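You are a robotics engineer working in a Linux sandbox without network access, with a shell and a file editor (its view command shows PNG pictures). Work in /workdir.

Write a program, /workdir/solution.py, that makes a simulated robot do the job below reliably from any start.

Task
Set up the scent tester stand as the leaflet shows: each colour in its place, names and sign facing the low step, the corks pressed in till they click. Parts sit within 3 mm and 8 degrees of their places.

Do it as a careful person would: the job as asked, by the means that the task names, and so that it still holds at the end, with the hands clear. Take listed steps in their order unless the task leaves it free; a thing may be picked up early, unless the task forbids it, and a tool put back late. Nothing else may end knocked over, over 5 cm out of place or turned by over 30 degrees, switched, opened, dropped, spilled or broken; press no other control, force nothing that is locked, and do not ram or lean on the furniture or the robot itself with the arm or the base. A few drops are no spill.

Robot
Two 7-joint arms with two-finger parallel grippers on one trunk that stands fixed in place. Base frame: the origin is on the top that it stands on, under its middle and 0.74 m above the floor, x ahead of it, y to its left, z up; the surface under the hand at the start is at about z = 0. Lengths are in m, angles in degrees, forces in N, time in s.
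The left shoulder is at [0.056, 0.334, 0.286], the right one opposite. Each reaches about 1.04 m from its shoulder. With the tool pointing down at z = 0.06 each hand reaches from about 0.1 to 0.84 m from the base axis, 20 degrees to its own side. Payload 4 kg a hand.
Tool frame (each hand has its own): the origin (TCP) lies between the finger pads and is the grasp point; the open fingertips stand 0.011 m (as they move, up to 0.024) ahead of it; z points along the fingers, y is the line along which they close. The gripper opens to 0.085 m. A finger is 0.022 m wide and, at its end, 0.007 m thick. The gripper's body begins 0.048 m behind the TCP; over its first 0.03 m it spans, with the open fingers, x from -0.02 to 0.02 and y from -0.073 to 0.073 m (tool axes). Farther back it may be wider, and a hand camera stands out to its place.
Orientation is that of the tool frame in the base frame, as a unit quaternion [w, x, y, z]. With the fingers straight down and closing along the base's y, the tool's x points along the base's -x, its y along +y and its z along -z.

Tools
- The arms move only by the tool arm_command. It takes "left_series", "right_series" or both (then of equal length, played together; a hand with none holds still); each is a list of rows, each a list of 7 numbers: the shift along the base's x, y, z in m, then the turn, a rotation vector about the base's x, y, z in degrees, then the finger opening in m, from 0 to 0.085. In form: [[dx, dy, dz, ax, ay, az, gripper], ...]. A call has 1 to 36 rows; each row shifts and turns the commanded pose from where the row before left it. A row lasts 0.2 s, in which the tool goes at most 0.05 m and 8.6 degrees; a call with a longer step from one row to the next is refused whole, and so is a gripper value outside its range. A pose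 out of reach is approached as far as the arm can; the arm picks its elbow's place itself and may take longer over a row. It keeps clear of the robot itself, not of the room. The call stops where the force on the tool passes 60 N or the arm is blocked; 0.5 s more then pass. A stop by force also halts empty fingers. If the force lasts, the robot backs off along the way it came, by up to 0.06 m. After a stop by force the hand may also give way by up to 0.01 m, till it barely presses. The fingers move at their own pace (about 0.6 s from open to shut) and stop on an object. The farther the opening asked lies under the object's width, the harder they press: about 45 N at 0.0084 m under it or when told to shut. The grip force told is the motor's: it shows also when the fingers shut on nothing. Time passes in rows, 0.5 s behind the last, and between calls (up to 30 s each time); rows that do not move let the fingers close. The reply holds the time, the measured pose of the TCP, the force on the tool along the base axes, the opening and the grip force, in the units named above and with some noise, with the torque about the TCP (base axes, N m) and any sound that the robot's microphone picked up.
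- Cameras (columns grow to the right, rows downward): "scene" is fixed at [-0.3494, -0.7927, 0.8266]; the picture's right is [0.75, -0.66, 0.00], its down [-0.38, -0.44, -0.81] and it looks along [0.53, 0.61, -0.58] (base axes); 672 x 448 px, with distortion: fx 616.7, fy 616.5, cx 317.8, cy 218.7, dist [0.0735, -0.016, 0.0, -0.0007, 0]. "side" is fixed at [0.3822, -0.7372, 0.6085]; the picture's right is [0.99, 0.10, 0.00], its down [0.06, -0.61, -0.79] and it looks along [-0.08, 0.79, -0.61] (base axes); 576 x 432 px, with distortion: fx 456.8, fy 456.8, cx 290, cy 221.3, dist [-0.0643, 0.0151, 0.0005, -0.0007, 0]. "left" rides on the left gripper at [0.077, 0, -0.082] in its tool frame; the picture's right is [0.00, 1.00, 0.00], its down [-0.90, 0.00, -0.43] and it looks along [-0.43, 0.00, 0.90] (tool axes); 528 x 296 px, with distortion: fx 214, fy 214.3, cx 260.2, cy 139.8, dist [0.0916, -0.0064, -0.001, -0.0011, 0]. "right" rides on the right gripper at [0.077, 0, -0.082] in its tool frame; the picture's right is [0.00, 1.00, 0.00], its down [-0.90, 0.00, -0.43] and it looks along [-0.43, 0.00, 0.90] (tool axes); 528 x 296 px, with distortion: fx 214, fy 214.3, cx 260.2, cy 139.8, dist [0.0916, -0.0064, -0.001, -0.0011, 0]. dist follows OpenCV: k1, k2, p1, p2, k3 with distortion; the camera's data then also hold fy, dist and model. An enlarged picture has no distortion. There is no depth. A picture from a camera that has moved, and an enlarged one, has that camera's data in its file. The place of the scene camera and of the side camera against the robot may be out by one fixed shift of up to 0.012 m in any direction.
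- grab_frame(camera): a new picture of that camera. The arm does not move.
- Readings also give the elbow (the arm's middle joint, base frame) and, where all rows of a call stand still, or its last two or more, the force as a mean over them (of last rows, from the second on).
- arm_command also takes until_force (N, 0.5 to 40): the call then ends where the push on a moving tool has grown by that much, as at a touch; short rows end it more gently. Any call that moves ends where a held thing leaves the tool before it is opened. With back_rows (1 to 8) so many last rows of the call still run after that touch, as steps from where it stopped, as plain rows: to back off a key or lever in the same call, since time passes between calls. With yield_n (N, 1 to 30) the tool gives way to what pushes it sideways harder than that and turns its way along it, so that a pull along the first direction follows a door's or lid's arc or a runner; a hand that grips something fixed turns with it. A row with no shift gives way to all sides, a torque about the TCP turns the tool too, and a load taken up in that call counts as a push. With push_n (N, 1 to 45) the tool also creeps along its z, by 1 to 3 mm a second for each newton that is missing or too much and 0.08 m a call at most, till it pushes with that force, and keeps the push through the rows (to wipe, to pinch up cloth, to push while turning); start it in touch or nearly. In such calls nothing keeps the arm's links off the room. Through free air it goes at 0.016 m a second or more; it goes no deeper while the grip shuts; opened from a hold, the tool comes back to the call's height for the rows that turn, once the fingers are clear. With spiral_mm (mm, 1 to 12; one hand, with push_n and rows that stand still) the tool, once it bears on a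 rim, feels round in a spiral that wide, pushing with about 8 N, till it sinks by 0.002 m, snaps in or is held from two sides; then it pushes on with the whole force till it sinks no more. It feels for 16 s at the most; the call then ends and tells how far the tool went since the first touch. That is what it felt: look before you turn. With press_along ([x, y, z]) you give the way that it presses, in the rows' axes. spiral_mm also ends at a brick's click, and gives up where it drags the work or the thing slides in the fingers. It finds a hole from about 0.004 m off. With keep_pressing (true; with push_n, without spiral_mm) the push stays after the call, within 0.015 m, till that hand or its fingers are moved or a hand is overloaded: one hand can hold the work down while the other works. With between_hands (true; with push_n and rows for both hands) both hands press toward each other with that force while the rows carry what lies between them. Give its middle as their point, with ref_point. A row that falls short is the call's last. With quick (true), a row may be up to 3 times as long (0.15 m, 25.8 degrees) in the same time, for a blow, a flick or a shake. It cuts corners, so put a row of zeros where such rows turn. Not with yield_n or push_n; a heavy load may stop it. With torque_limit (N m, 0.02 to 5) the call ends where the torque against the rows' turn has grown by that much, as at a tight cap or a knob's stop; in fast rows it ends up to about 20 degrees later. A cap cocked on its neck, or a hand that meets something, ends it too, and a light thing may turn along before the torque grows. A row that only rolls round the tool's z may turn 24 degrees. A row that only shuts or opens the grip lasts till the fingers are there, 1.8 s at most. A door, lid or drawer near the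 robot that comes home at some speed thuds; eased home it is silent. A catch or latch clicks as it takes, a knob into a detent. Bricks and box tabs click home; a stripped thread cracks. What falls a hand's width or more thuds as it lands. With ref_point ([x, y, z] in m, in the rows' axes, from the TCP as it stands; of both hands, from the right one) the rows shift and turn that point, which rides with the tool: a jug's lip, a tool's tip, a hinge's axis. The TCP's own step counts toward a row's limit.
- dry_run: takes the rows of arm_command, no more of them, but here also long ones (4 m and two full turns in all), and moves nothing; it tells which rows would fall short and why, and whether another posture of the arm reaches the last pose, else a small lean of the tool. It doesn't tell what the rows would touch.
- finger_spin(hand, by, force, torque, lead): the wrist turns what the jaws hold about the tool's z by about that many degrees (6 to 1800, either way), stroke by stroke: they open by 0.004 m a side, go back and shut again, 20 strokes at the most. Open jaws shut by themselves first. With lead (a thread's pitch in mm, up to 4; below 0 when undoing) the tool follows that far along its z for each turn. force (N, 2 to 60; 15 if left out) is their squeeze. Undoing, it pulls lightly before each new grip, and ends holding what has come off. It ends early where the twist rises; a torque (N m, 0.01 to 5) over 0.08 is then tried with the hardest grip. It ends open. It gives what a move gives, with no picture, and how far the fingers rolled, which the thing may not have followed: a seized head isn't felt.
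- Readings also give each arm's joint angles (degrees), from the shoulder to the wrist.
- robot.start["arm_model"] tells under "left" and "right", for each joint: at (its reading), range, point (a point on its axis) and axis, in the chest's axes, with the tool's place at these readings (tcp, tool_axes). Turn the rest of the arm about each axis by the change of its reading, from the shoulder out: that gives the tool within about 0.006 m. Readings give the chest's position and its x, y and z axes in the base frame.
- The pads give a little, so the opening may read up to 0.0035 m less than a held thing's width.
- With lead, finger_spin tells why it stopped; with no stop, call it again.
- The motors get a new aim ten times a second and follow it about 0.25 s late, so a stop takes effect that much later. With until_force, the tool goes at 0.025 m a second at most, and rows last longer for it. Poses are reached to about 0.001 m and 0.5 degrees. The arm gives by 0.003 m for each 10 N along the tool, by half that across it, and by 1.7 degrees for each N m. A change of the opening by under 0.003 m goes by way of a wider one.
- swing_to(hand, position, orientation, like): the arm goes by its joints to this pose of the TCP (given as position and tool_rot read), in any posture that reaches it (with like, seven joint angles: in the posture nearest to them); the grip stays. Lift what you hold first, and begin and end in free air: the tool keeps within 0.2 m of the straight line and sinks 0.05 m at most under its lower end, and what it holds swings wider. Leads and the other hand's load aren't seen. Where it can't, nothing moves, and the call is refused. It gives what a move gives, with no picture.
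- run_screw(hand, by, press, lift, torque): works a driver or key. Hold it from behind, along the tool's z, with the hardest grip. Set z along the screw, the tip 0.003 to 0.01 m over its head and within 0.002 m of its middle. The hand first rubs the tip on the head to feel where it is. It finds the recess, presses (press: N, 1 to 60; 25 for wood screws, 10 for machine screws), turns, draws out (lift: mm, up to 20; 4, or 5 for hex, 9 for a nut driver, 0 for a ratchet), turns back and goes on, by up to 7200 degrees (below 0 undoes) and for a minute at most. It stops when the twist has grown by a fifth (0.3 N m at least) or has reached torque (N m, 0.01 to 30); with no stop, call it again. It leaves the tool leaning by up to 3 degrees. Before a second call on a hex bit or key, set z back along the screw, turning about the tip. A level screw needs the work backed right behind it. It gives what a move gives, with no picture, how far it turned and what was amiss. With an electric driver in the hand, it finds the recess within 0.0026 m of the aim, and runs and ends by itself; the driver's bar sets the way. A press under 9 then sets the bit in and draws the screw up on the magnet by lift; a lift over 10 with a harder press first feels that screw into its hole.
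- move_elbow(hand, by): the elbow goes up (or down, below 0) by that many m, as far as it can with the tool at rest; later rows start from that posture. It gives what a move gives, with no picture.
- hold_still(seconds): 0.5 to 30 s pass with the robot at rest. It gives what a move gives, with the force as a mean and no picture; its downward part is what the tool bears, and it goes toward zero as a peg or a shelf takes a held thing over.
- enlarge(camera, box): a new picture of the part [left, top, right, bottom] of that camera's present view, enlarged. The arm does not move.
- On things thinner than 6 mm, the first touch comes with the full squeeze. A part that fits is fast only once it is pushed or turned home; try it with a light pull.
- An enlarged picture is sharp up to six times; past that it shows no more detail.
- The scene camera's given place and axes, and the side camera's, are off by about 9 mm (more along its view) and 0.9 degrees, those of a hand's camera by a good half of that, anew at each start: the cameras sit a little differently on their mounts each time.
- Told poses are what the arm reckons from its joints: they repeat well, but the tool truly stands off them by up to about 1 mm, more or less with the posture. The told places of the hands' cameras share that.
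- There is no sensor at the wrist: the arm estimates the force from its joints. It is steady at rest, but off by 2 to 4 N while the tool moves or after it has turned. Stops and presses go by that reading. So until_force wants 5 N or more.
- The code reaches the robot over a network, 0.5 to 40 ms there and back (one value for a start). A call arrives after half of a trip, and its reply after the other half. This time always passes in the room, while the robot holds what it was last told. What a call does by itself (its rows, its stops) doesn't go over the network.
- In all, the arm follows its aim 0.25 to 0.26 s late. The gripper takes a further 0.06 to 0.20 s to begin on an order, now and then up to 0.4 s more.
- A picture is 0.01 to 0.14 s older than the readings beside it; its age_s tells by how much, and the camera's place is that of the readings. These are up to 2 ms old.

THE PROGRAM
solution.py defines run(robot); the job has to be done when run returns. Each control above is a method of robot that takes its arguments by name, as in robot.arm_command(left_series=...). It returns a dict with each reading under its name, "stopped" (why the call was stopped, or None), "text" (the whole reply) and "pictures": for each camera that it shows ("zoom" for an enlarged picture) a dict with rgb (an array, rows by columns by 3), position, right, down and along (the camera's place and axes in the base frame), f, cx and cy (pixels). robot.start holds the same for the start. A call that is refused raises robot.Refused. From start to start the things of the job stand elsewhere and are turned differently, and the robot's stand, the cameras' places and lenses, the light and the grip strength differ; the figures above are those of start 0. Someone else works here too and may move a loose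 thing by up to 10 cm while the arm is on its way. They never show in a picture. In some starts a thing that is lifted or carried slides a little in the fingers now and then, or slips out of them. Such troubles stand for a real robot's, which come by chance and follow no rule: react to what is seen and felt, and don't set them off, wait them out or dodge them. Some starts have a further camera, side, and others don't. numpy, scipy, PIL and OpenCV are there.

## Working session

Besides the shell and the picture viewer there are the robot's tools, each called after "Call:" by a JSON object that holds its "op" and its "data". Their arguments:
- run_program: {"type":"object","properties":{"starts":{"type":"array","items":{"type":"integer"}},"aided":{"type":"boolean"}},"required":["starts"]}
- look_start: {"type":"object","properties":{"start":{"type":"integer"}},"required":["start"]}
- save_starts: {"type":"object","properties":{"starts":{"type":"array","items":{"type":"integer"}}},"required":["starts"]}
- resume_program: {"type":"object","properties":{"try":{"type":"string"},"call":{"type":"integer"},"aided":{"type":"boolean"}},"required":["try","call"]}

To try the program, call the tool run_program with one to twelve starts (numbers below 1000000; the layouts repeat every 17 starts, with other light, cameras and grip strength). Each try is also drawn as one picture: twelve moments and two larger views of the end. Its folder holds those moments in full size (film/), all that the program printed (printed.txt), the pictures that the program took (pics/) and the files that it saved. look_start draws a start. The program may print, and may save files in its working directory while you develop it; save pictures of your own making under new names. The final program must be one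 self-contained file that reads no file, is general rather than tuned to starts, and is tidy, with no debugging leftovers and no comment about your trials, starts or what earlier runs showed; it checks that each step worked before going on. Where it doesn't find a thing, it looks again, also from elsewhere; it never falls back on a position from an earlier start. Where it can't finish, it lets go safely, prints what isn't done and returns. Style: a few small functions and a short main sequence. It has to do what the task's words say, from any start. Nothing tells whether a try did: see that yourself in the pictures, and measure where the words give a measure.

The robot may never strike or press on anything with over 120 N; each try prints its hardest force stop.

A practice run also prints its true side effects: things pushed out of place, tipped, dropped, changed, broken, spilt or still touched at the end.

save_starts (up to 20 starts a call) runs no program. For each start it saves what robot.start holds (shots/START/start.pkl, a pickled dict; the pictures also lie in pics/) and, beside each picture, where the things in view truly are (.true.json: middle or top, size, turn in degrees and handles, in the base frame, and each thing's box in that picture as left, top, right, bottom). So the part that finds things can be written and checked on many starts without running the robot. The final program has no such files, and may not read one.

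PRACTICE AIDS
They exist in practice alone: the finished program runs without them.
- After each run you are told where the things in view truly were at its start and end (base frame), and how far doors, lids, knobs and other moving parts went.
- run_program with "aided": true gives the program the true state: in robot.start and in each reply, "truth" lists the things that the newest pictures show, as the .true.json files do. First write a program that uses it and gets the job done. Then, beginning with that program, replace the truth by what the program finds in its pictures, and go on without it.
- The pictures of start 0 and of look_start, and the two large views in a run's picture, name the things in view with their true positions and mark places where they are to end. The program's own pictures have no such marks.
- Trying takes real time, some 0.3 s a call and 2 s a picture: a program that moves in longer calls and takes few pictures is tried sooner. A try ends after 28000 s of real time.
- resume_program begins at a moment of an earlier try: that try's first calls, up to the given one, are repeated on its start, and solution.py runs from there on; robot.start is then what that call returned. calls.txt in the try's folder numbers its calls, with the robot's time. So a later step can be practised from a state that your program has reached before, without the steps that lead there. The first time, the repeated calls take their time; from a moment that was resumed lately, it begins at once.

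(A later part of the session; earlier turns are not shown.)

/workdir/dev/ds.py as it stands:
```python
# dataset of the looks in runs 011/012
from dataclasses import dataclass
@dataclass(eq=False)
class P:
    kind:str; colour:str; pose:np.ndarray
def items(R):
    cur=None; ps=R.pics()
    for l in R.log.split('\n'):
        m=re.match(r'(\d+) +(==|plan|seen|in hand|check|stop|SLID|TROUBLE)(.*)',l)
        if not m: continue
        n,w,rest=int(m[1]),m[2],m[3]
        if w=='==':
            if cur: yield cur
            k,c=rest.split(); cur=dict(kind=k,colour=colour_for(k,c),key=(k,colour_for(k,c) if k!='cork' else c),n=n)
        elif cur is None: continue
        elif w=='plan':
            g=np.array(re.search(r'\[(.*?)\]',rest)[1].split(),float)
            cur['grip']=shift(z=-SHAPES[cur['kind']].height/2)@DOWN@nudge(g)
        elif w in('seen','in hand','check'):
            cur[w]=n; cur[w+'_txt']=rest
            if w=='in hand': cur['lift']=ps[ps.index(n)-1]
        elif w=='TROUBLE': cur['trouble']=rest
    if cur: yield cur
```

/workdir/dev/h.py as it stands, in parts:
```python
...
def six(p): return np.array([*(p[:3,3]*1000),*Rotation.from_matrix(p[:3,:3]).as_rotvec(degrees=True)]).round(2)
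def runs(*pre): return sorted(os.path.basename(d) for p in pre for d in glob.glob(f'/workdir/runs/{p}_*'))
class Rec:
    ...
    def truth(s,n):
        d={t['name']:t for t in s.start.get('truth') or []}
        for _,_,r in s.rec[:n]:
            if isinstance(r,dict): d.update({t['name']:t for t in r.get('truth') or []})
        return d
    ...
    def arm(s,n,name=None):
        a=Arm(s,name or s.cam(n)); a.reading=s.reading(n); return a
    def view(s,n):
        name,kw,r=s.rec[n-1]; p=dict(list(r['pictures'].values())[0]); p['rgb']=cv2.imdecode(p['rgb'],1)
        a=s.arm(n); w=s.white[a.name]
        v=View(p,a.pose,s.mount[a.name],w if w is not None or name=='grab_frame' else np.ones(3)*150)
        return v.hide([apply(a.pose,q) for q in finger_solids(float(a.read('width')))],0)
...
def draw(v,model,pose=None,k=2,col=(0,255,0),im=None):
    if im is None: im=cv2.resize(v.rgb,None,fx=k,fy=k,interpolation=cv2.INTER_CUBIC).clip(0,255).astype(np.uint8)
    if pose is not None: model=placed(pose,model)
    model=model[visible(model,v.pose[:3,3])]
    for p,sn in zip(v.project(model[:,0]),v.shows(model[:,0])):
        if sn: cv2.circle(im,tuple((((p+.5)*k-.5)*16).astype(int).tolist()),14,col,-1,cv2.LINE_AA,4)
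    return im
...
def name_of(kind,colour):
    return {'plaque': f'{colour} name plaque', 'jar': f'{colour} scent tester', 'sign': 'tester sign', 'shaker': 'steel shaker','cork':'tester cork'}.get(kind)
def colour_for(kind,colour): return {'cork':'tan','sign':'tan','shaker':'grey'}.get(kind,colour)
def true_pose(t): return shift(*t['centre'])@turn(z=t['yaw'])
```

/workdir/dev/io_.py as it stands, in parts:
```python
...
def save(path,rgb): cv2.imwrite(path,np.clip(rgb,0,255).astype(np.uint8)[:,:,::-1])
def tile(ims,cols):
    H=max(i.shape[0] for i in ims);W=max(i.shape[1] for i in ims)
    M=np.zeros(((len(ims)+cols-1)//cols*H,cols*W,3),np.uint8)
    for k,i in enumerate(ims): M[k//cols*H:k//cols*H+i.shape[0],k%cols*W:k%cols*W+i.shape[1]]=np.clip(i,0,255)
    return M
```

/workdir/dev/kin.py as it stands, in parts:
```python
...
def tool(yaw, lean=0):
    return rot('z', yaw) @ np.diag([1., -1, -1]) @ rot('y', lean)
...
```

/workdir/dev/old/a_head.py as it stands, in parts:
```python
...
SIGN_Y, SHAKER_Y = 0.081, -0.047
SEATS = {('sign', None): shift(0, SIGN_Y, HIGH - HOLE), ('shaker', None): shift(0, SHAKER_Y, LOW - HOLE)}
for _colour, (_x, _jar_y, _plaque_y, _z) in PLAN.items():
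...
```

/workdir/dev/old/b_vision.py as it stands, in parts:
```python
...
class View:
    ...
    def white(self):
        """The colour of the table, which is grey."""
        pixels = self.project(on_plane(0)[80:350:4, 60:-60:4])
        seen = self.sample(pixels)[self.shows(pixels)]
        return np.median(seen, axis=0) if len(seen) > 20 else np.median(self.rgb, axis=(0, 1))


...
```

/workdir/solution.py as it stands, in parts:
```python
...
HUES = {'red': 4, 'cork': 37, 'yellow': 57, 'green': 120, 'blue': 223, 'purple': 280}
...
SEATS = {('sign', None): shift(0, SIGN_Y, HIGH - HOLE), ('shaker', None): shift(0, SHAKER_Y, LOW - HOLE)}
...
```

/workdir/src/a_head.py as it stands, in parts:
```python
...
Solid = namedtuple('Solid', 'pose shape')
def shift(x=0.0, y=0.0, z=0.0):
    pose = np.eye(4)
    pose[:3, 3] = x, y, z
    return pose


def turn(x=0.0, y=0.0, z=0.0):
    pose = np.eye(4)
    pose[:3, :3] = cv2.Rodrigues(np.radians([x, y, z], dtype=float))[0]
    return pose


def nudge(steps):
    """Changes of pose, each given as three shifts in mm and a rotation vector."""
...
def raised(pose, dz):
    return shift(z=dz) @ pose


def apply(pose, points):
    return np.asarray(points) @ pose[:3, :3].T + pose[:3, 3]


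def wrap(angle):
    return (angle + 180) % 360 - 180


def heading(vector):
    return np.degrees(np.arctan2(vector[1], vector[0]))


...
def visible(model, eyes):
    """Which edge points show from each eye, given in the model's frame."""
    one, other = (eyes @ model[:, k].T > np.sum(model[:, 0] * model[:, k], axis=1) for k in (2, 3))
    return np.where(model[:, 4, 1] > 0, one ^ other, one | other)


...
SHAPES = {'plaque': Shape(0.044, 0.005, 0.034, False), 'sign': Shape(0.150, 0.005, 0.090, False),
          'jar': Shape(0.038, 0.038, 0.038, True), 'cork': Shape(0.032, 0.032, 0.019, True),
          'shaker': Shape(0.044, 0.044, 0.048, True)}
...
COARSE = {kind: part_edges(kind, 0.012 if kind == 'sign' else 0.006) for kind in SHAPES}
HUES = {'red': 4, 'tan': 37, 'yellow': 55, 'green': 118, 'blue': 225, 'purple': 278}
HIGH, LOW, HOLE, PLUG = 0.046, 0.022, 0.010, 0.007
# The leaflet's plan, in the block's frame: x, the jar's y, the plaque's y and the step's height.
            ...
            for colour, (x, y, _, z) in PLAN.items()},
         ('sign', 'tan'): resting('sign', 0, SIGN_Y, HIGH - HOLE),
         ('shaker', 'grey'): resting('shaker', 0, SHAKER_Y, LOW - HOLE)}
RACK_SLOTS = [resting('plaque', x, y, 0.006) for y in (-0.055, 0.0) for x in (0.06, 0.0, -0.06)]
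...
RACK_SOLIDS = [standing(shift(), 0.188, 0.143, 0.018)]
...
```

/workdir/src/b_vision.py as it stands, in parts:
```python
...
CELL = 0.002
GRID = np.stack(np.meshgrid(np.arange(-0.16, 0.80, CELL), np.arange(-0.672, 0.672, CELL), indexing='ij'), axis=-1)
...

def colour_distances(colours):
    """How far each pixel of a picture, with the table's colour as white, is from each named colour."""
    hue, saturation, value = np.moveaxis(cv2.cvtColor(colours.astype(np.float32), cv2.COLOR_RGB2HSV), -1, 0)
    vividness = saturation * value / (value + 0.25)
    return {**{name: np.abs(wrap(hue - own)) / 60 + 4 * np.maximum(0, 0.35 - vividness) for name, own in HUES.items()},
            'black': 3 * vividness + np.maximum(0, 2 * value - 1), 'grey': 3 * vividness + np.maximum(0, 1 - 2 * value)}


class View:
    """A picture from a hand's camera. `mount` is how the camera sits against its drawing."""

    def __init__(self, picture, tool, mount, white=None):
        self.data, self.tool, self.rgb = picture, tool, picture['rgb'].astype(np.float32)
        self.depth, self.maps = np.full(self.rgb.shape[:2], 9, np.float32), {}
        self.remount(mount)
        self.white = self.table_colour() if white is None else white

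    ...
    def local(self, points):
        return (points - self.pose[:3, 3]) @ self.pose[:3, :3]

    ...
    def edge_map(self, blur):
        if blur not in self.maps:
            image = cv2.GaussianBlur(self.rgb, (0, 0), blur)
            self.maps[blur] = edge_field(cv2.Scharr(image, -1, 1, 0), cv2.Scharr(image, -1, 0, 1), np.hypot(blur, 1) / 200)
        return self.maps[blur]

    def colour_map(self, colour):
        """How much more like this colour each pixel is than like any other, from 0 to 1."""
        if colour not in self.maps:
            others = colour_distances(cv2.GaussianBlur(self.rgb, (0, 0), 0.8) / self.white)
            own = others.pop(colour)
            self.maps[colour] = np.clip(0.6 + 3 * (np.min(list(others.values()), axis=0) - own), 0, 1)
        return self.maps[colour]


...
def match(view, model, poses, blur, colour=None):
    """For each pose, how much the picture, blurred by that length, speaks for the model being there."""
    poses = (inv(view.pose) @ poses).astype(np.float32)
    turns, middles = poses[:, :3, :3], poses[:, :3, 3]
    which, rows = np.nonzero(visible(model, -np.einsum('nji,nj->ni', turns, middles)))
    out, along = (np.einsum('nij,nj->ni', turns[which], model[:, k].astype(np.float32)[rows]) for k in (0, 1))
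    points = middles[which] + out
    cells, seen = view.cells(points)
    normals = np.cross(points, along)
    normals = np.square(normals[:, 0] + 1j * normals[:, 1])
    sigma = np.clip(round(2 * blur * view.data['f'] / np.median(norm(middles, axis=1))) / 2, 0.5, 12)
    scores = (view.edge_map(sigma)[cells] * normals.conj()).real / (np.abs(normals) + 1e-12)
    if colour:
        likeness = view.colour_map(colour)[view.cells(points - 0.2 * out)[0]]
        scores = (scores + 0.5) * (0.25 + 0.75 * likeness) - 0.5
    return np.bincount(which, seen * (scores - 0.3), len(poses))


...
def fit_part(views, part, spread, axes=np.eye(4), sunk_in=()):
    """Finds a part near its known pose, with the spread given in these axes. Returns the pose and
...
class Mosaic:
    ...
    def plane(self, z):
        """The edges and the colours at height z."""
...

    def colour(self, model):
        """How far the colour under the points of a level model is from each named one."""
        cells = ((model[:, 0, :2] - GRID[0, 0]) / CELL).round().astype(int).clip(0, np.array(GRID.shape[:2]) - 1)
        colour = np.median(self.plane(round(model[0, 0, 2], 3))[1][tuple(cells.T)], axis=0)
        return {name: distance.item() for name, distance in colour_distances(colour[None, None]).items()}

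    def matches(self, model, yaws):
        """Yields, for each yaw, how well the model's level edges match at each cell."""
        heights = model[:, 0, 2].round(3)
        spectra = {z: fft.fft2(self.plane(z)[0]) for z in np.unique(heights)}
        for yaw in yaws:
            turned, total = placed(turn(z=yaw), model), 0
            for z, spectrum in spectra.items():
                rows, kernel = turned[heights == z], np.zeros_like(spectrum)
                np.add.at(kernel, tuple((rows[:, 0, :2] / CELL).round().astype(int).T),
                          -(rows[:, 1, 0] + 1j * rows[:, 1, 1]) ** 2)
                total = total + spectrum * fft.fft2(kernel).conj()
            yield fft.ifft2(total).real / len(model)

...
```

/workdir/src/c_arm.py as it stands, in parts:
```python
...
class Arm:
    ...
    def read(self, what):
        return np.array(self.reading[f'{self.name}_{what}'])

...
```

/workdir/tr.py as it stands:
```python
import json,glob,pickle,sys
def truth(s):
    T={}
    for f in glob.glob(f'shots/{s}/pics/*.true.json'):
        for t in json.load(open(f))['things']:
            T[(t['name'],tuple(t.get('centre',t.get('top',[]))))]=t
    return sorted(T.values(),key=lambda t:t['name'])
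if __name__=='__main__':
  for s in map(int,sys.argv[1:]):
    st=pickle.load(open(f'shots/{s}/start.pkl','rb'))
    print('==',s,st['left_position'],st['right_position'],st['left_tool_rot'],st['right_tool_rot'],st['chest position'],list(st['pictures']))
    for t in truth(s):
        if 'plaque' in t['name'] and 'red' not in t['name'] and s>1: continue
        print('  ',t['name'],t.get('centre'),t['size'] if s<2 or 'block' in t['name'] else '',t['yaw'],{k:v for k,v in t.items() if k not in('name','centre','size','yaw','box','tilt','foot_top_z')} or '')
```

View /tmp/a.png

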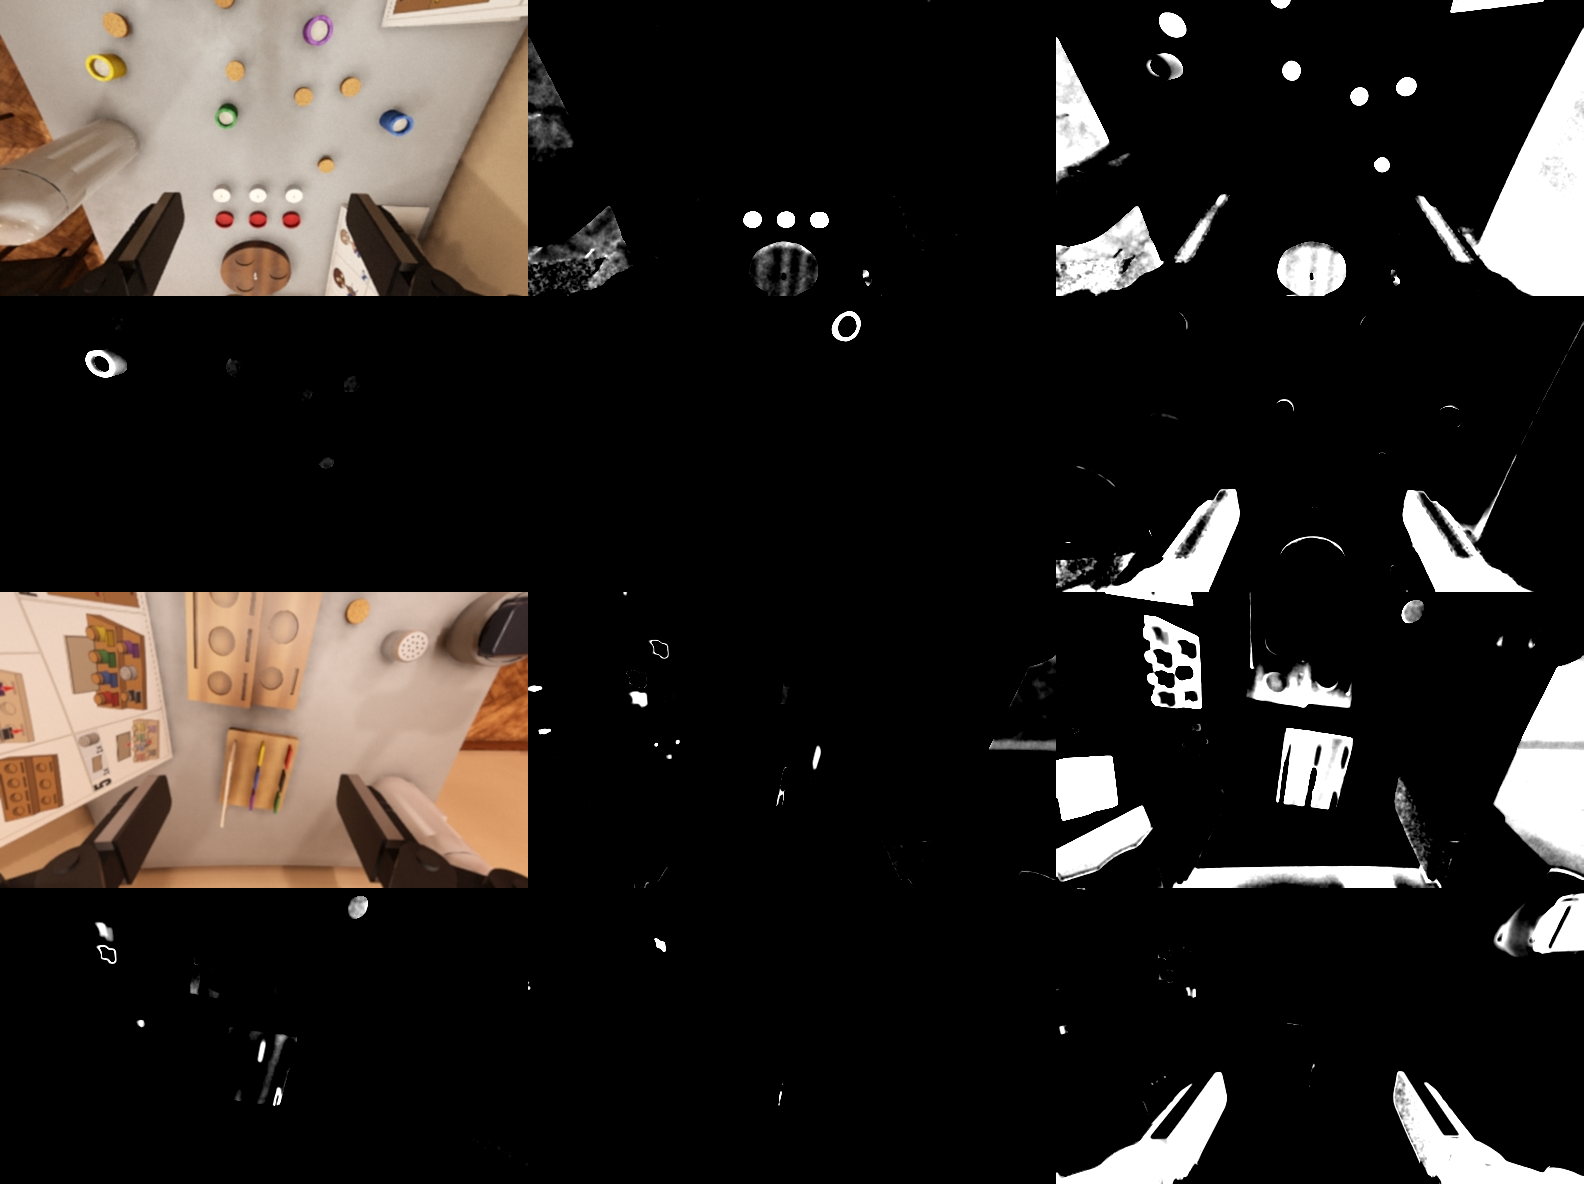

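```bash
cd /workdir; python3 - <<'E'
s=open('src/b_vision.py').read()
s=s.replace("4 * np.maximum(0, 0.35 - vividness)","4 * np.maximum(0, 0.28 - vividness)")
s=s.replace("'black': 3 * vividness + np.maximum(0, 2 * value - 1), 'grey': 3 * vividness + np.maximum(0, 1 - 2 * value)}","'black': 2 * vividness + np.maximum(0, 2 * value - 1.1), 'grey': 3 * vividness + np.maximum(0, 1.5 - 2 * value)}")
open('src/b_vision.py','w').write(s)
s=open('src/a_head.py').read()
s=s.replace("('sign', 'tan')","('sign', None)").replace("('shaker', 'grey')","('shaker', None)")
open('src/a_head.py','w').write(s)
s=open('dev/h.py').read()
s=s.replace("{'cork':'tan','sign':'tan','shaker':'grey'}","{'cork':'tan','sign':None,'shaker':None}")
open('dev/h.py','w').write(s)
E
cat > /tmp/t2.py <<'E'
exec(open('dev/h.py').read()); exec(open('dev/ds.py').read())
import collections
S=collections.defaultdict(list); rng=np.random.default_rng(1)
for run in runs('011','012'):
    R=Rec(run); t0=time.time()
    for it in items(R):
        if 'seen' not in it: continue
        n=it['seen']; v=R.view(n); kind=it['kind']
        guess=raised(v.tool,-0.06)@inv(it['grip'])
        g=guess.copy(); g[:3,:3]=turn(z=heading(guess[:,0]))[:3,:3]; g[2,3]=SHAPES[kind].height/2+(0 if SHAPES[kind].round else .006)
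        sunk=[Solid(R.rack@s.pose,s.shape) for s in RACK_SOLIDS]
        res=[]
        for k in range(2):
            d=np.array([*rng.uniform(-6,6,2),0,0,0,rng.uniform(-2.5,2.5)])*(k>0)
            p,share=fit_part([v],P(kind,it['colour'],g@nudge(d)),[10,10,0,0,0,0 if SHAPES[kind].round else 4],sunk_in=sunk)
            res.append(p)
        t=R.truth(n).get(name_of(kind,it['colour']))
        e=(res[0][:3,3]-t['centre'])*1000 if kind!='cork' else np.zeros(3)
        dd=six(inv(res[0])@res[1]); off=six(inv(g)@res[0])
        yaw=wrap(heading(res[0][:,0])-t['yaw']) if not SHAPES[kind].round else 0
        S[kind].append([share,norm(e),norm(dd[:2]),abs(yaw)])
        if share<.6 or norm(e)>2.5 or norm(dd[:2])>.5 or abs(yaw)>1.3: print(run,n,kind,it['colour'],'share',round(share,2),'err',e,'yaw',round(yaw,1),'off',off[[0,1,5]],'rep',dd[[0,1,5]],it.get('trouble','')[:30])
    print(run,round(time.time()-t0))
for k in S: a=np.array(S[k]); print(k,len(a),np.percentile(a,[5,50,95],axis=0).T.round(2).tolist())
E
python3 /tmp/t2.py
```

```text
011_start1 424 sign None share 0.96 err [-0.29  2.67  0.  ] yaw 0.5 off [-3.33 -2.52 -0.09] rep [-0.15 -0.    0.  ] 
011_start1 4
012_start0 148 plaque black share 0.6 err [-1.66 -8.39  0.  ] yaw 0.7 off [ 7.63 -0.79  0.67] rep [ 1.38 -0.05 -0.33] 
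012_start0 4
012_start10 276 jar blue share 0.12 err [ 37.3  -67.63   0.  ] yaw 0 off [-2.19  2.17  0.  ] rep [ 0.5  -1.28  2.08]  it is not where it was {'name
012_start10 459 cork tan share 0.04 err [0. 0. 0.] yaw 0 off [ 14.47 -11.94  -0.  ] rep [ 1.31 -5.92  0.63]  it is not where it was 
012_start10 519 cork tan share 0.35 err [0. 0. 0.] yaw 0 off [21.53 -7.12  0.  ] rep [-1.41  2.48 -2.32]  it is not where it was 
012_start10 559 sign None share 0.9 err [-0.03 -1.63  0.  ] yaw -0.1 off [ 1.39 -3.17 -0.27] rep [-1.55  0.    0.01]  stopped in row 7 (left hand):
012_start10 5
012_start12 103 plaque green share 0.76 err [-1.2  -4.31  0.  ] yaw 0.7 off [ 5.12 -1.12  1.31] rep [-2.06  0.02 -0.04] 
012_start12 149 plaque black share 0.75 err [-1.71 -1.21  0.  ] yaw 0.7 off [1.76 0.66 1.54] rep [-0.73  0.01  0.01] 
012_start12 4
012_start14 444 sign None share 0.75 err [3.97 2.19 0.  ] yaw 0.0 off [-4.22 12.29  2.75] rep [ 0. -0.  0.]  stopped in row 6 (left hand):
012_start14 4
012_start15 104 plaque green share 0.59 err [0.85 7.46 0.  ] yaw -0.1 off [-7.15 -0.86  0.9 ] rep [ 3.26 -0.03  0.16] 
012_start15 146 plaque black share 0.49 err [1.54 7.71 0.  ] yaw 0.3 off [-7.17  0.42  1.08] rep [-0.  0. -0.] 
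012_start15 168 plaque purple share 0.78 err [-1.4 -6.   0. ] yaw -1.1 off [ 6.22 -0.28 -0.16] rep [0.04 0.   0.01]  stopped in row 2 (left hand):
012_start15 424 cork tan share 0.17 err [0. 0. 0.] yaw 0 off [3.55 2.55 0.  ] rep [ 3.5   0.03 -2.08]  it is not where it was 
012_start15 550 cork tan share 0.48 err [0. 0. 0.] yaw 0 off [-3.86 -2.   -0.  ] rep [ 0.05 -0.05 -1.95]  it is not where it was 
012_start15 5
012_start2 147 plaque black share 0.84 err [-0.05  0.3   0.  ] yaw 0.5 off [-0.58 -1.49 -0.06] rep [0.65 0.01 0.  ] 
012_start2 524 sign None share 0.96 err [-0.6   0.79  0.  ] yaw 0.6 off [-0.75 -1.53  0.07] rep [-3.26  0.02  0.06] 
012_start2 4
012_start3 189 plaque black share 0.58 err [0.14 0.29 0.  ] yaw -0.1 off [-0.13  0.46  0.14] rep [-4.46 -0.01 -0.28] 
012_start3 539 sign None share 0.9 err [1.86 6.27 0.  ] yaw -0.1 off [-5.94  0.35 -0.12] rep [-0.64 -0.   -0.  ]  the arm fell short {'name': '
012_start3 4
012_start4 59 plaque red share 0.73 err [ 0.09 -1.16  0.  ] yaw 1.4 off [1.22 0.66 0.93] rep [-0.  0. -0.] 
012_start4 124 plaque yellow share 0.75 err [-0.84  4.11  0.  ] yaw 0.0 off [-3.88 -0.77  0.49] rep [-0.22 -0.   -0.02] 
012_start4 144 plaque black share 0.5 err [-0.93  6.99  0.  ] yaw -0.6 off [-6.24 -0.78 -0.23] rep [-0. -0. -0.] 
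012_start4 166 plaque purple share 0.6 err [-0.32  3.16  0.  ] yaw -0.4 off [-2.46 -1.79  0.43] rep [-0.33  0.   -0.01] 
012_start4 207 jar red share 0.78 err [-92.18 108.87   0.  ] yaw 0 off [ 0.01  1.93 -0.  ] rep [-0.   -0.01 -0.57] 
012_start4 4
012_start5 142 plaque black share 0.8 err [-1.25  4.22  0.  ] yaw 0.1 off [-3.04 -0.84 -0.55] rep [-0.  0. -0.] 
012_start5 473 sign None share 0.73 err [4.4  9.16 0.  ] yaw 0.5 off [-7.63  4.45 -0.17] rep [-6.56  0.02  0.05] 
012_start5 4
012_start7 4
plaque 66 [[0.59, 0.86, 0.99], [0.18, 0.88, 6.83], [0.0, 0.0, 1.22], [0.04, 0.31, 0.9]]
jar 68 [[0.8, 0.92, 0.98], [0.19, 0.62, 1.98], [0.0, 0.01, 0.01], [0.0, 0.0, 0.0]]
cork 73 [[0.7, 0.98, 1.0], [0.0, 0.0, 0.0], [0.0, 0.01, 0.04], [0.0, 0.0, 0.0]]
sign 11 [[0.74, 0.96, 1.0], [0.18, 1.63, 8.35], [0.0, 0.07, 4.91], [0.03, 0.14, 0.57]]
shaker 10 [[0.82, 0.88, 0.96], [0.37, 0.77, 1.61], [0.0, 0.0, 0.03], [0.0, 0.0, 0.0]]
```

```bash
cd /workdir; cat > /tmp/t3.py <<'E'
exec(open('dev/h.py').read()); exec(open('dev/ds.py').read())
import collections
S=collections.defaultdict(list); rng=np.random.default_rng(1); out=[]
for run in runs('011','012'):
    R=Rec(run); t0=time.time()
    for it in items(R):
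        if 'in hand' not in it: continue
        n=it['in hand']; v=R.view(n); kind=it['kind']
        if R.arm(n).read('width')<.002: continue
        g=v.tool@inv(it['grip'])
        p1,s1=fit_part([v],P(kind,it['colour'],g),[.7,.7,12,0,0,0])
        p2,s2=fit_part([v],P(kind,it['colour'],g),[10,.5,10,0,12,0],v.tool)
        sc=[match(v,FINE[kind],p[None],.0003,it['colour'])[0] for p in (g,p1,p2)]
        t=R.truth(n).get(name_of(kind,it['colour']))
        e=(t['centre']-g[:3,3])*1000 if kind!='cork' else np.full(3,np.nan)
        d1=(p1-g)[:3,3]*1000; d2=six(inv(v.tool@shift(*(inv(v.tool)@g)[:3,3]))@p2@inv(g)@v.tool@shift(*(inv(v.tool)@g)[:3,3]))
        out.append((run,n,kind,it['colour'],e,d1,s1,d2,s2,sc))
pickle.dump(out,open('/tmp/inhand.pkl','wb'))
for kind in SHAPES:
    a=[o for o in out if o[2]==kind]
    print(kind,len(a),'z err',np.nanpercentile([o[5][2]-o[4][2] for o in a],[0,5,50,95,100]) if kind!='cork' else np.percentile([o[5][2] for o in a],[0,5,25,50,75,95,100]),'xy',np.percentile([norm(o[5][:2]) for o in a],[50,95,100]),'s1',np.percentile([o[6] for o in a],[0,5,50]),'score',np.percentile([o[9][1] for o in a],[0,5,50]),'gain',np.percentile([o[9][2]-o[9][1] for o in a],[50,90,95,100]))
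for o in out:
    if abs(o[5][2]-o[4][2])>2 or o[9][2]-o[9][1]>4 or (o[2]=='cork' and abs(o[5][2])>1.5): print(o[0][4:],*o[1:4],'T',o[4].round(1),'h1',o[5].round(1),round(o[6],2),'h2',o[7][[0,1,2,4]].round(1),round(o[8],2),np.round(o[9]))
E
python3 /tmp/t3.py 2>&1 | grep -v Warn
```

```text
plaque 62 z err [-9.99 -1.78 -0.78 16.87 25.44] xy [0.83 2.04 4.44] s1 [0.59 0.62 0.9 ] score [-17.87 -11.11  21.17] gain [-1.3   6.06  9.16 13.47]
sign 8 z err [-15.77 -12.51  -1.8    0.42   0.76] xy [1.02 1.86 1.96] s1 [0.72 0.74 0.86] score [30.62 30.96 60.88] gain [ 4.22 29.01 37.02 45.02]
jar 63 z err [-1.72 -1.44 -0.59 21.26 94.59] xy [0.88 2.87 3.12] s1 [0.15 0.3  0.87] score [-50.82 -39.57   7.67] gain [ 0.92 25.32 29.77 38.92]
cork 65 z err [-8.26 -0.71 -0.25 -0.03  0.36  1.2   2.19] xy [0.79 1.63 1.96] s1 [0.58 0.76 0.91] score [-7.22 10.23 19.01] gain [ 0.26  3.79  6.03 22.09]
shaker 10 z err [-0.05  0.02  0.45  1.18  1.36] xy [0.59 1.06 1.14] s1 [0.81 0.82 0.88] score [58.27 59.53 71.04] gain [1.17 4.17 5.83 7.48]
start1 67 plaque red T [ 0.5 -0.3  0.1] h1 [-0.8 -1.5 -1.3] 0.7 h2 [  5.4  -0.8  -5.2 -19.3] 0.78 [23. 13. 20.]
start1 89 plaque blue T [-0.1 -1.6 -0.3] h1 [-0.3 -0.9  2.2] 0.88 h2 [-1.   0.2  5.7 -7.9] 0.76 [12. 19. 22.]
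start1 253 jar yellow T [-0.6  0.  -0.2] h1 [ 0.6  0.2 21.3] 0.43 h2 [-13.6   0.3 -17.7   5.1] 0.65 [-54. -32.  -9.]
start1 272 jar black T [ 0.3 -0.1 -0. ] h1 [-0.2 -0.1 -0.7] 0.72 h2 [-0.1  0.   0.5 -0.8] 0.81 [12. 24. 28.]
start1 292 jar purple T [1.5 0.5 0.1] h1 [ 2.3  0.5 24. ] 0.31 h2 [ -5.4   1.2 -17.2  15.8] 0.44 [-83. -38. -15.]
start1 433 sign None T [ 0.3 -1.3  0.8] h1 [-0.2 -0.6 -0.5] 0.98 h2 [3.8 0.2 3.8 4.1] 0.96 [34. 37. 83.]
start0 264 jar yellow T [ 1.4  0.8 -0.5] h1 [ 2.6  1.6 16. ] 0.39 h2 [-13.5   0.5 -15.9   8.1] 0.65 [-44. -37.  -9.]
start0 312 jar purple T [ 0.1  0.6 -4.8] h1 [-0.8  0.3 -6.5] 0.95 h2 [-10.7  -0.2 -17.   15.4] 0.83 [-58. -21.  -4.]
start10 388 jar purple T [ 0.2 -0.7 -0. ] h1 [ 0.  -0.4 -0.6] 0.91 h2 [  4.9  -0.  -14.7  -9.8] 0.47 [-48. -35. -25.]
start10 546 cork tan T [nan nan nan] h1 [ 0.6 -0.4  0.6] 0.84 h2 [ 0.8  0.6 -2.5  5. ] 0.81 [-1. 15. 19.]
start12 91 plaque blue T [ 0.4 -0.6  0.9] h1 [0.1 1.2 4.2] 0.9 h2 [-4.5  0.   9.6  1.2] 0.7 [-6. -6. -8.]
start12 137 plaque yellow T [-0.3  0.1  0.8] h1 [ 0.  -0.1 17.9] 0.83 h2 [-13.    0.1 -12.   10. ] 0.37 [-26. -18.  -9.]
start12 159 plaque black T [ 0.4 -0.1  0.8] h1 [0.2 1.4 7.3] 0.62 h2 [ 1.4 -0.  -0.9 -6.7] 0.83 [10.  5. 14.]
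start12 318 jar purple T [-1.6  0.5 -1.1] h1 [ 0.4 -0.8 16.9] 0.17 h2 [-11.1  -0.1 -15.5  13.2] 0.38 [-54. -37.  -3.]
start12 455 cork tan T [nan nan nan] h1 [-0.2  0.4 -8.3] 0.58 h2 [ 9.5 -0.6 14.7 -3.5] 0.59 [-8. -7. 12.]
start14 135 plaque yellow T [ 0.8  0.3 -0.1] h1 [ 1.3  4.2 22.3] 0.64 h2 [-14.6   0.8 -12.6   0.5] 0.17 [-29. -18.  -9.]
start14 155 plaque black T [ 0.3 -0.3  0.5] h1 [ 0.1 -0.3 25.9] 0.62 h2 [ -2.2   0.2 -31.2  11. ] 0.73 [-12.  -0.   3.]
start14 175 plaque purple T [ 0.8 -0.4 -0. ] h1 [ 1.   1.8 21.1] 0.59 h2 [ -5.6  -0.1 -13.2  36.9] 0.67 [-17. -11.   2.]
start14 237 jar green T [ 1.2 -0.6 -0. ] h1 [-2.2  2.   7.5] 0.56 h2 [ 3.1  0.5 -7.7 -0.5] 0.56 [-14. -23. -22.]
start14 303 jar purple T [ 0.7 -0.3 -0.1] h1 [-0.1 -0.6 -0.5] 0.87 h2 [-13.3  -0.5 -15.9  10.6] 0.6 [-54. -29.  -6.]
start15 135 plaque yellow T [-0.9 -0.6 -0.3] h1 [-0.8  0.2  9.5] 0.77 h2 [-6.  -0.1 -9.3 15. ] 0.57 [-15. -15. -13.]
start15 393 jar purple T [-0.5 -0.4 -0.1] h1 [-0.   2.7  5.1] 0.5 h2 [ -3.6   0.1 -13.7  10.2] 0.56 [-39. -43. -15.]
start15 491 cork tan T [nan nan nan] h1 [ 0.5 -0.3 -0.5] 0.89 h2 [ -0.8   0.2   0.4 -24.5] 0.83 [18. 20. 30.]
start15 580 sign None T [-0.7 -0.2 -0.1] h1 [-1.3 -0.4 -6.6] 0.76 h2 [-1.2  0.4  6.1  0.3] 0.82 [45. 31. 53.]
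start2 69 plaque red T [-0.3 -0.6  0.8] h1 [ 2.3  0.5 -9.2] 0.59 h2 [  4.3  -0.2   6.8 -16.1] 0.61 [16. 18. 28.]
start2 137 plaque yellow T [-0.3  0.  -4.2] h1 [0.8 0.1 7.7] 0.86 h2 [ 1.2  0.   2.7 -1.9] 0.94 [-1.  5.  7.]
start2 320 jar purple T [-0.   0.2 -0.1] h1 [ 0.1  1.1 14.5] 0.3 h2 [-11.2  -0.2 -14.9  10.8] 0.27 [-60. -51. -12.]
start2 365 cork tan T [nan nan nan] h1 [0.2 0.2 1.5] 0.8 h2 [-2.9 -0.2  1.2  1.5] 0.77 [ 0. 18. 25.]
start3 358 jar yellow T [-0.3 -0.8  0.3] h1 [-1.1  0.1 19.6] 0.4 h2 [-12.2   0.2  -9.9   4.6] 0.43 [-48. -19. -20.]
start3 402 jar purple T [-0.7  0.  -1.1] h1 [ 0.  -0.3 -1.8] 0.82 h2 [ 0.3 -0.   1.7 -1. ] 0.92 [-2.  9. 15.]
start3 549 sign None T [ 0.5 -0.4 -0.1] h1 [ 1.6  0.2 -3.7] 0.72 h2 [-2.3 -0.1  4.5  2.6] 0.72 [22. 40. 48.]
start3 621 shaker None T [-0.9 -1.1 -1. ] h1 [ 0.6  0.2 -0. ] 0.84 h2 [ 0.2  0.5  0.2 -0.6] 0.86 [49. 67. 75.]
start4 217 jar red T [-240.6 -166.5  -71.1] h1 [ 0.9  2.7 23.5] 0.15 h2 [-13.7   0.2 -17.   13.9] 0.87 [-80. -40. -14.]
start4 241 jar blue T [ 0.9  1.1 -0.2] h1 [ 0.3  0.6 -1. ] 0.96 h2 [  4.6  -0.1   2.4 -19. ] 0.5 [-30. -11.  -7.]
start4 266 jar green T [ 0.2 -0.3  0.9] h1 [ 0.  -0.3 -0.2] 0.82 h2 [  5.6  -0.  -11.9 -15. ] 0.37 [-21. -16.  -8.]
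start4 312 jar yellow T [ 0.9 -1.3 -2.3] h1 [ 0.5 -0.9 -2.3] 0.94 h2 [-11.8   0.1 -18.7  13. ] 0.73 [-60. -30. -11.]
start4 372 jar purple T [ 0.1 -0.7  0.7] h1 [-0.9  0.5 11. ] 0.3 h2 [ -8.7  -0.5 -14.8  17. ] 0.34 [-62. -39.  -7.]
start4 520 cork tan T [nan nan nan] h1 [ 0.8 -0.8 -2.1] 1.0 h2 [ 1.   0.2  2.3 -0.3] 0.98 [-14.  24.  24.]
start5 89 plaque blue T [ 0.8 -1.2 -0.3] h1 [-0.1 -2.6  0.5] 0.88 h2 [ 3.   0.2 -0.5 -9. ] 0.89 [15. 14. 23.]
start5 153 plaque black T [-0.1 -2.   0.2] h1 [-0.2  1.3 -2.2] 0.86 h2 [-1.4  0.2  2.7 -6.5] 0.81 [2. 7. 2.]
start5 311 jar purple T [-0.5  0.2 -0.2] h1 [ 1.7 -0.3 23.1] 0.16 h2 [ -7.9  -1.2 -15.4  19.1] 0.42 [-71. -39. -16.]
start5 460 cork tan T [nan nan nan] h1 [ 0.9 -1.3 -0.4] 0.86 h2 [-0.4  0.2 -1.3  5.1] 0.89 [-10.  15.  20.]
start5 483 sign None T [-0.8 -3.  -0.3] h1 [  0.6  -1.9 -16.1] 0.79 h2 [-0.7  0.1  0.9  3.7] 0.59 [-22.  32.  41.]
start7 133 plaque yellow T [-0.1  0.6 -0.1] h1 [-0.3  1.3 -0.4] 0.88 h2 [-14.8  -0.4  -8.9   2.4] 0.33 [-19. -10.  -6.]
start7 261 jar yellow T [-0.8  0.3 -0.1] h1 [ 1.   0.5 13.8] 0.43 h2 [-13.   -0.1 -15.7  10.4] 0.66 [-59. -42. -12.]
start7 371 cork tan T [nan nan nan] h1 [-0.   0.9  2.2] 0.62 h2 [ 0.4  0.3 -1.3  5.4] 0.91 [ 5.  1. 23.]
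start7 460 sign None T [ 0.5  1.1 -0.5] h1 [ 0.3  0.3 -2.8] 0.99 h2 [0.4 0.3 2.8 0. ] 0.99 [ 54. 102. 103.]
```

```bash
cd /workdir; cat > /tmp/t4.py <<'E'
exec(open('dev/h.py').read()); exec(open('dev/ds.py').read())
import collections
S=collections.defaultdict(list)
def add(key,v,pose,kind):
    m=COARSE[kind]; m=m[visible(m,(inv(pose)@v.pose)[:3,3])]
    if kind=='jar': m=m[np.hypot(*m[:,0,:2].T)>.015]
    if kind=='plaque': m=m[m[:,0,2]>-.004]
    cells,seen=v.cells(v.local(apply(pose,m[:,0]*.85)))
    hsv=cv2.cvtColor((v.rgb/v.white).astype(np.float32),cv2.COLOR_RGB2HSV)[cells][seen]
    if len(hsv)>3:
        h0=HUES.get(key[1],30); 
        S[key].append([h0+np.median(wrap(hsv[:,0]-h0)),np.median(hsv[:,1]*hsv[:,2]/(hsv[:,2]+.25)),np.median(hsv[:,2])])
for run in runs('011','012'):
    R=Rec(run)
    for it in items(R):
        if 'in hand' not in it or it['colour'] is None: continue
        n=it['in hand']; v=R.view(n); kind=it['kind']
        if R.arm(n).read('width')<.002: continue
        add(('held',it['colour']),v,v.tool@inv(it['grip']),kind)
        v=R.view(it['seen']); add(('seen',it['colour']),v,raised(v.tool,-.06)@inv(it['grip']),kind)
        if 'check' in it: v=R.view(it['check']); add(('chk',it['colour']),v,R.block@SEATS[it['key']],kind)
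for k in sorted(S,key=lambda k:k[::-1]): a=np.array(S[k]); print(k,len(a),'hue',np.percentile(a[:,0],[0,10,50,90,100]).round(),'viv',np.percentile(a[:,1],[0,10,50,90,100]),'V',np.percentile(a[:,2],[0,10,50,90,100]))
E
python3 /tmp/t4.py 2>&1 | grep -v Warn
```

```text
('chk', 'black') 20 hue [ 1. 13. 21. 24. 25.] viv [0.07 0.12 0.16 0.26 0.27] V [0.16 0.17 0.24 0.32 0.38]
('held', 'black') 20 hue [16. 17. 22. 23. 25.] viv [0.07 0.1  0.16 0.22 0.28] V [0.08 0.11 0.15 0.29 0.3 ]
('seen', 'black') 20 hue [-16.  10.  22.  26.  28.] viv [0.06 0.07 0.15 0.26 0.3 ] V [0.17 0.21 0.28 0.38 0.52]
('chk', 'blue') 22 hue [221. 222. 225. 242. 255.] viv [0.18 0.24 0.4  0.47 0.5 ] V [0.38 0.44 0.55 0.86 0.99]
('held', 'blue') 22 hue [223. 223. 227. 237. 241.] viv [0.21 0.25 0.33 0.42 0.44] V [0.23 0.29 0.43 0.61 0.64]
('seen', 'blue') 22 hue [221. 221. 227. 235. 320.] viv [0.25 0.33 0.4  0.44 0.53] V [0.46 0.47 0.62 0.84 1.05]
('chk', 'green') 20 hue [ 31.  89. 105. 120. 123.] viv [0.3  0.35 0.37 0.4  0.43] V [0.28 0.34 0.46 0.71 0.76]
('held', 'green') 20 hue [ 86.  94.  99. 112. 117.] viv [0.3  0.35 0.37 0.39 0.4 ] V [0.25 0.3  0.42 0.54 0.59]
('seen', 'green') 20 hue [ 38.  97. 107. 121. 125.] viv [0.31 0.32 0.37 0.4  0.4 ] V [0.4  0.46 0.53 0.74 0.85]
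('chk', 'purple') 20 hue [286. 290. 297. 321. 331.] viv [0.34 0.36 0.37 0.39 0.42] V [0.34 0.4  0.5  0.64 0.74]
('held', 'purple') 20 hue [282. 287. 307. 327. 330.] viv [0.3  0.31 0.34 0.41 0.43] V [0.23 0.27 0.35 0.6  0.67]
('seen', 'purple') 20 hue [280. 285. 293. 325. 345.] viv [0.34 0.35 0.38 0.4  0.42] V [0.43 0.45 0.6  0.77 0.87]
('chk', 'red') 22 hue [4. 4. 6. 8. 8.] viv [0.1  0.54 0.59 0.63 0.63] V [0.24 0.72 0.76 0.92 1.  ]
('held', 'red') 22 hue [ 4.  5.  6.  7. 18.] viv [0.13 0.56 0.62 0.65 0.67] V [0.16 0.55 0.63 0.76 0.79]
('seen', 'red') 22 hue [4. 5. 6. 8. 8.] viv [0.08 0.49 0.6  0.62 0.64] V [0.23 0.64 0.79 0.87 0.89]
('chk', 'tan') 62 hue [28. 30. 32. 34. 43.] viv [0.33 0.45 0.5  0.53 0.55] V [0.69 0.74 0.91 1.01 1.15]
('held', 'tan') 65 hue [23. 25. 27. 29. 33.] viv [0.45 0.46 0.49 0.51 0.53] V [0.38 0.45 0.55 0.65 0.76]
('seen', 'tan') 65 hue [27. 30. 33. 36. 37.] viv [0.39 0.44 0.47 0.5  0.54] V [0.59 0.82 0.93 1.02 1.12]
('chk', 'yellow') 21 hue [32. 42. 47. 52. 56.] viv [0.56 0.62 0.66 0.7  0.71] V [0.67 0.86 1.01 1.13 1.15]
('held', 'yellow') 21 hue [38. 40. 44. 50. 52.] viv [0.61 0.63 0.67 0.69 0.75] V [0.7  0.8  0.88 1.08 1.09]
('seen', 'yellow') 21 hue [31. 37. 45. 50. 56.] viv [0.51 0.56 0.66 0.69 0.72] V [0.66 0.73 0.95 1.08 1.2 ]
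```

```bash
cd /workdir; python3 - <<'E'
s=open('src/a_head.py').read()
s=s.replace("HUES = {'red': 4, 'tan': 37, 'yellow': 55, 'green': 118, 'blue': 225, 'purple': 278}\n",
"""# The ranges of each colour's hue, vividness and brightness, with the table's colour as white.
COLOURS = {'red': ((-12, 13), (0.35, 1), (0, 2)), 'tan': ((23, 40), (0.3, 0.57), (0, 2)),
           'yellow': ((39, 64), (0.53, 1), (0, 2)), 'green': ((75, 145), (0.25, 1), (0, 2)),
           'blue': ((205, 250), (0.22, 1), (0, 2)), 'purple': ((265, 338), (0.25, 1), (0, 2)),
           'black': ((0, 360), (0, 0.26), (0, 0.45)), 'white': ((0, 360), (0, 0.2), (0.7, 2))}
""")
open('src/a_head.py','w').write(s)
s=open('src/b_vision.py').read()
a=s.index("def colour_distances"); b=s.index("class View")
s=s[:a]+'''def likeness(rgb, colour):
    """How like the named colour each pixel is: 1 within its ranges, and less the farther outside."""
    hue, saturation, value = np.moveaxis(cv2.cvtColor(rgb.astype(np.float32), cv2.COLOR_RGB2HSV), -1, 0)
    low, high = np.transpose(COLOURS[colour])
    off = np.dstack([hue, saturation * value / (value + 0.25), value]) - (low + high) / 2
    off[..., 0] = wrap(off[..., 0])
    return 1 / (1 + np.square(np.maximum(np.abs(off) - (high - low) / 2, 0) / (6, 0.06, 0.12)).sum(axis=2))


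'''+s[b:]
a=s.index('        """How much more like'); b=s.index("        return self.maps[colour]")
s=s[:a]+'''        if colour not in self.maps:
            self.maps[colour] = likeness(cv2.GaussianBlur(self.rgb, (0, 0), 0.8) / self.white, colour)
'''+s[b:]
a=s.index('    def colour(self, model)'); b=s.index("    def matches")
s=s[:a]+'''    def likeness(self, model, colour):
        """How like the named colour the points of a level model are."""
        cells = ((model[:, 0, :2] - GRID[0, 0]) / CELL).round().astype(int).clip(0, np.array(GRID.shape[:2]) - 1)
        return likeness(self.plane(round(model[0, 0, 2], 3))[1][tuple(cells.T)][None], colour).mean()

'''+s[b:]
s=s.replace("np.hypot(blur, 1) / 200","np.hypot(blur, 1) / 120").replace("seen * (scores - 0.3)","seen * (scores - 0.15)")
s=s.replace("""        likeness = view.colour_map(colour)[view.cells(points - 0.2 * out)[0]]
        scores = (scores + 0.5) * (0.25 + 0.75 * likeness) - 0.5
""","""        inside = view.colour_map(colour)[view.cells(points - 0.15 * out)[0]]
        scores = (scores + 0.2) * (0.3 + 0.7 * inside) - 0.2
""")
open('src/b_vision.py','w').write(s)
E
python3 /tmp/t3.py 2>&1 | grep -v Warn
```

```text
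plaque 62 z err [-16.85 -10.66  -0.95   0.84   4.04] xy [0.85 1.99 5.65] s1 [0.38 0.6  0.91] score [ 3.69 22.12 36.86] gain [-2.21  2.16  7.45 24.84]
sign 8 z err [-15.77 -14.06  -1.8    0.39   0.76] xy [1.02 1.86 1.96] s1 [0.69 0.72 0.86] score [46.98 48.75 94.86] gain [-3.31 28.56 46.78 65.01]
jar 63 z err [-1.73 -1.49 -0.75 -0.05 69.9 ] xy [0.67 2.12 3.11] s1 [0.65 0.72 0.89] score [-8.28 48.43 69.83] gain [0.47 3.04 4.37 8.34]
cork 65 z err [-13.73  -0.8   -0.27  -0.02   0.3    0.84   1.9 ] xy [0.86 1.71 3.95] s1 [0.61 0.74 0.91] score [13.11 21.35 30.02] gain [ 0.06  4.68  5.31 21.94]
shaker 10 z err [-0.06  0.02  0.45  1.18  1.36] xy [0.59 1.06 1.14] s1 [0.81 0.82 0.88] score [ 92.35  93.15 102.9 ] gain [1.02 3.31 5.35 7.4 ]
start1 67 plaque red T [ 0.5 -0.3  0.1] h1 [ -0.8   0.4 -16.1] 0.56 h2 [  5.7  -0.8  -5.5 -19.9] 0.81 [38.  4. 29.]
start1 272 jar black T [ 0.3 -0.1 -0. ] h1 [-0.2 -0.1 -0.7] 0.72 h2 [-0.1  0.   0.5 -0.8] 0.81 [49. 63. 72.]
start1 433 sign None T [ 0.3 -1.3  0.8] h1 [-0.2 -0.6 -0.5] 0.98 h2 [3.8 0.2 3.8 4.1] 0.96 [ 45.  47. 112.]
start10 485 cork tan T [nan nan nan] h1 [ 0.9 -0.4 -0.3] 0.93 h2 [ 2.   0.4 -1.3  5.3] 0.75 [16. 28. 33.]
start10 546 cork tan T [nan nan nan] h1 [ 0.6 -0.4  0.6] 0.84 h2 [ 0.8  0.6 -2.6  5. ] 0.81 [ 8. 24. 29.]
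start12 69 plaque red T [ 0.2 -0.   0.4] h1 [0.2 1.4 4.4] 0.87 h2 [ -1.9   0.   10.8 -14.1] 0.74 [41. 39. 35.]
start12 114 plaque green T [-0.1  0.1  0.2] h1 [  0.1   0.8 -10.6] 0.63 h2 [ 0.6  0.   0.2 -5. ] 0.84 [33. 24. 35.]
start12 159 plaque black T [ 0.4 -0.1  0.8] h1 [ 0.2  1.  -6.5] 0.54 h2 [ 1.7 -0.  -1.2 -7.8] 0.83 [27. 17. 35.]
start12 455 cork tan T [nan nan nan] h1 [  1.7  -1.7 -13.7] 0.66 h2 [ 10.6  -0.6  11.5 -20.5] 0.53 [ 2. 14. 26.]
start15 93 plaque blue T [-0.4  0.1 -1.4] h1 [-0.8  0.1  0. ] 0.89 h2 [-4.8  0.1 12.5 -7.1] 0.87 [33. 31. 35.]
start15 157 plaque black T [-0.2 -0.3  0.9] h1 [ -2.6   0.1 -12.9] 0.84 h2 [ 4.2 -0.  16.5 -7.5] 0.77 [32. 36. 39.]
start15 265 jar blue T [ 0.  -0.8 -0.3] h1 [ 0.2 -0.3 -1.4] 0.84 h2 [ 0.4 -0.   1.3 -0.4] 0.83 [41. 62. 66.]
start15 580 sign None T [-0.7 -0.2 -0.1] h1 [-1.3 -0.4 -6.4] 0.76 h2 [-1.1  0.4  7.1  0.3] 0.83 [78. 61. 53.]
start2 365 cork tan T [nan nan nan] h1 [-2.8 -2.8 -1.2] 0.63 h2 [-3.  -0.2  1.3  1.5] 0.77 [11. 30. 35.]
start3 402 jar purple T [-0.7  0.  -1.1] h1 [ 0.  -0.3 -1.8] 0.83 h2 [ 0.3 -0.   1.7 -1. ] 0.92 [45. 75. 80.]
start3 549 sign None T [ 0.5 -0.4 -0.1] h1 [  1.5   0.5 -11. ] 0.69 h2 [-2.6 -0.1  4.9  2.9] 0.72 [49. 84. 80.]
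start3 621 shaker None T [-0.9 -1.1 -1. ] h1 [ 0.6  0.2 -0. ] 0.84 h2 [ 0.2  0.5  0.2 -0.6] 0.86 [ 81.  98. 105.]
start4 155 plaque black T [-0.5  0.1 -2.9] h1 [  5.7   0.1 -19.8] 0.38 h2 [  2.1   0.6  12.  -12. ] 0.55 [22. 24. 31.]
start4 217 jar red T [-240.6 -166.5  -71.1] h1 [ 0.4  0.4 -1.2] 0.73 h2 [ 2.8  0.1 -0.8 -7. ] 0.49 [-15.  -8. -14.]
start4 266 jar green T [ 0.2 -0.3  0.9] h1 [ 0.  -0.3 -0.2] 0.82 h2 [ 0.3  0.2  0.1 -0.6] 0.84 [40. 48. 53.]
start4 413 cork tan T [nan nan nan] h1 [ 0.5 -0.9 -0. ] 0.95 h2 [-0.8  0.1 -0.6  4.3] 0.69 [17. 29. 35.]
start4 473 cork tan T [nan nan nan] h1 [ 0.4 -0.4 -0.2] 0.77 h2 [ 0.6  0.1 -1.4  4.9] 0.8 [24. 24. 29.]
start4 520 cork tan T [nan nan nan] h1 [ 0.8 -0.8 -2.1] 0.98 h2 [ 1.   0.2  2.2 -0.3] 0.98 [-4. 37. 37.]
start5 153 plaque black T [-0.1 -2.   0.2] h1 [-0.2  1.3 -2.2] 0.86 h2 [-0.9  0.2  3.8 -1.7] 0.77 [24. 32. 26.]
start5 460 cork tan T [nan nan nan] h1 [ 0.9 -1.3 -0.4] 0.86 h2 [-0.2  0.2 -1.4  5.3] 0.88 [ 2. 26. 31.]
start5 483 sign None T [-0.8 -3.  -0.3] h1 [  0.6  -1.9 -16.1] 0.78 h2 [-0.6  0.1  1.   3.5] 0.6 [-6. 52. 65.]
start7 371 cork tan T [nan nan nan] h1 [-0.2  1.1  1.9] 0.61 h2 [ 0.3  0.3 -1.2  5.4] 0.91 [19. 13. 35.]
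start7 460 sign None T [ 0.5  1.1 -0.5] h1 [ 0.3  0.3 -2.8] 0.99 h2 [0.4 0.3 2.8 0. ] 0.99 [ 87. 132. 133.]
```

```bash
cd /workdir; cat > /tmp/t5.py <<'E'
exec(open('dev/h.py').read()); exec(open('dev/ds.py').read())
ims=[]
for run,n in [('011_start1',67),('012_start12',114),('012_start15',157),('012_start4',155),('012_start5',483),('012_start3',549),('012_start12',455),('012_start2',365)]:
    R=Rec(run)
    it=[i for i in items(R) if i.get('in hand')==n][0]
    for m in (n,it['lift']):
        v=R.view(m); g=v.tool@inv(it['grip'])
        ims.append(draw(v,COARSE[it['kind']],g,k=1))
save('/tmp/a.png',tile(ims,4))
E
python3 /tmp/t5.py
```

```text
(no output)
```

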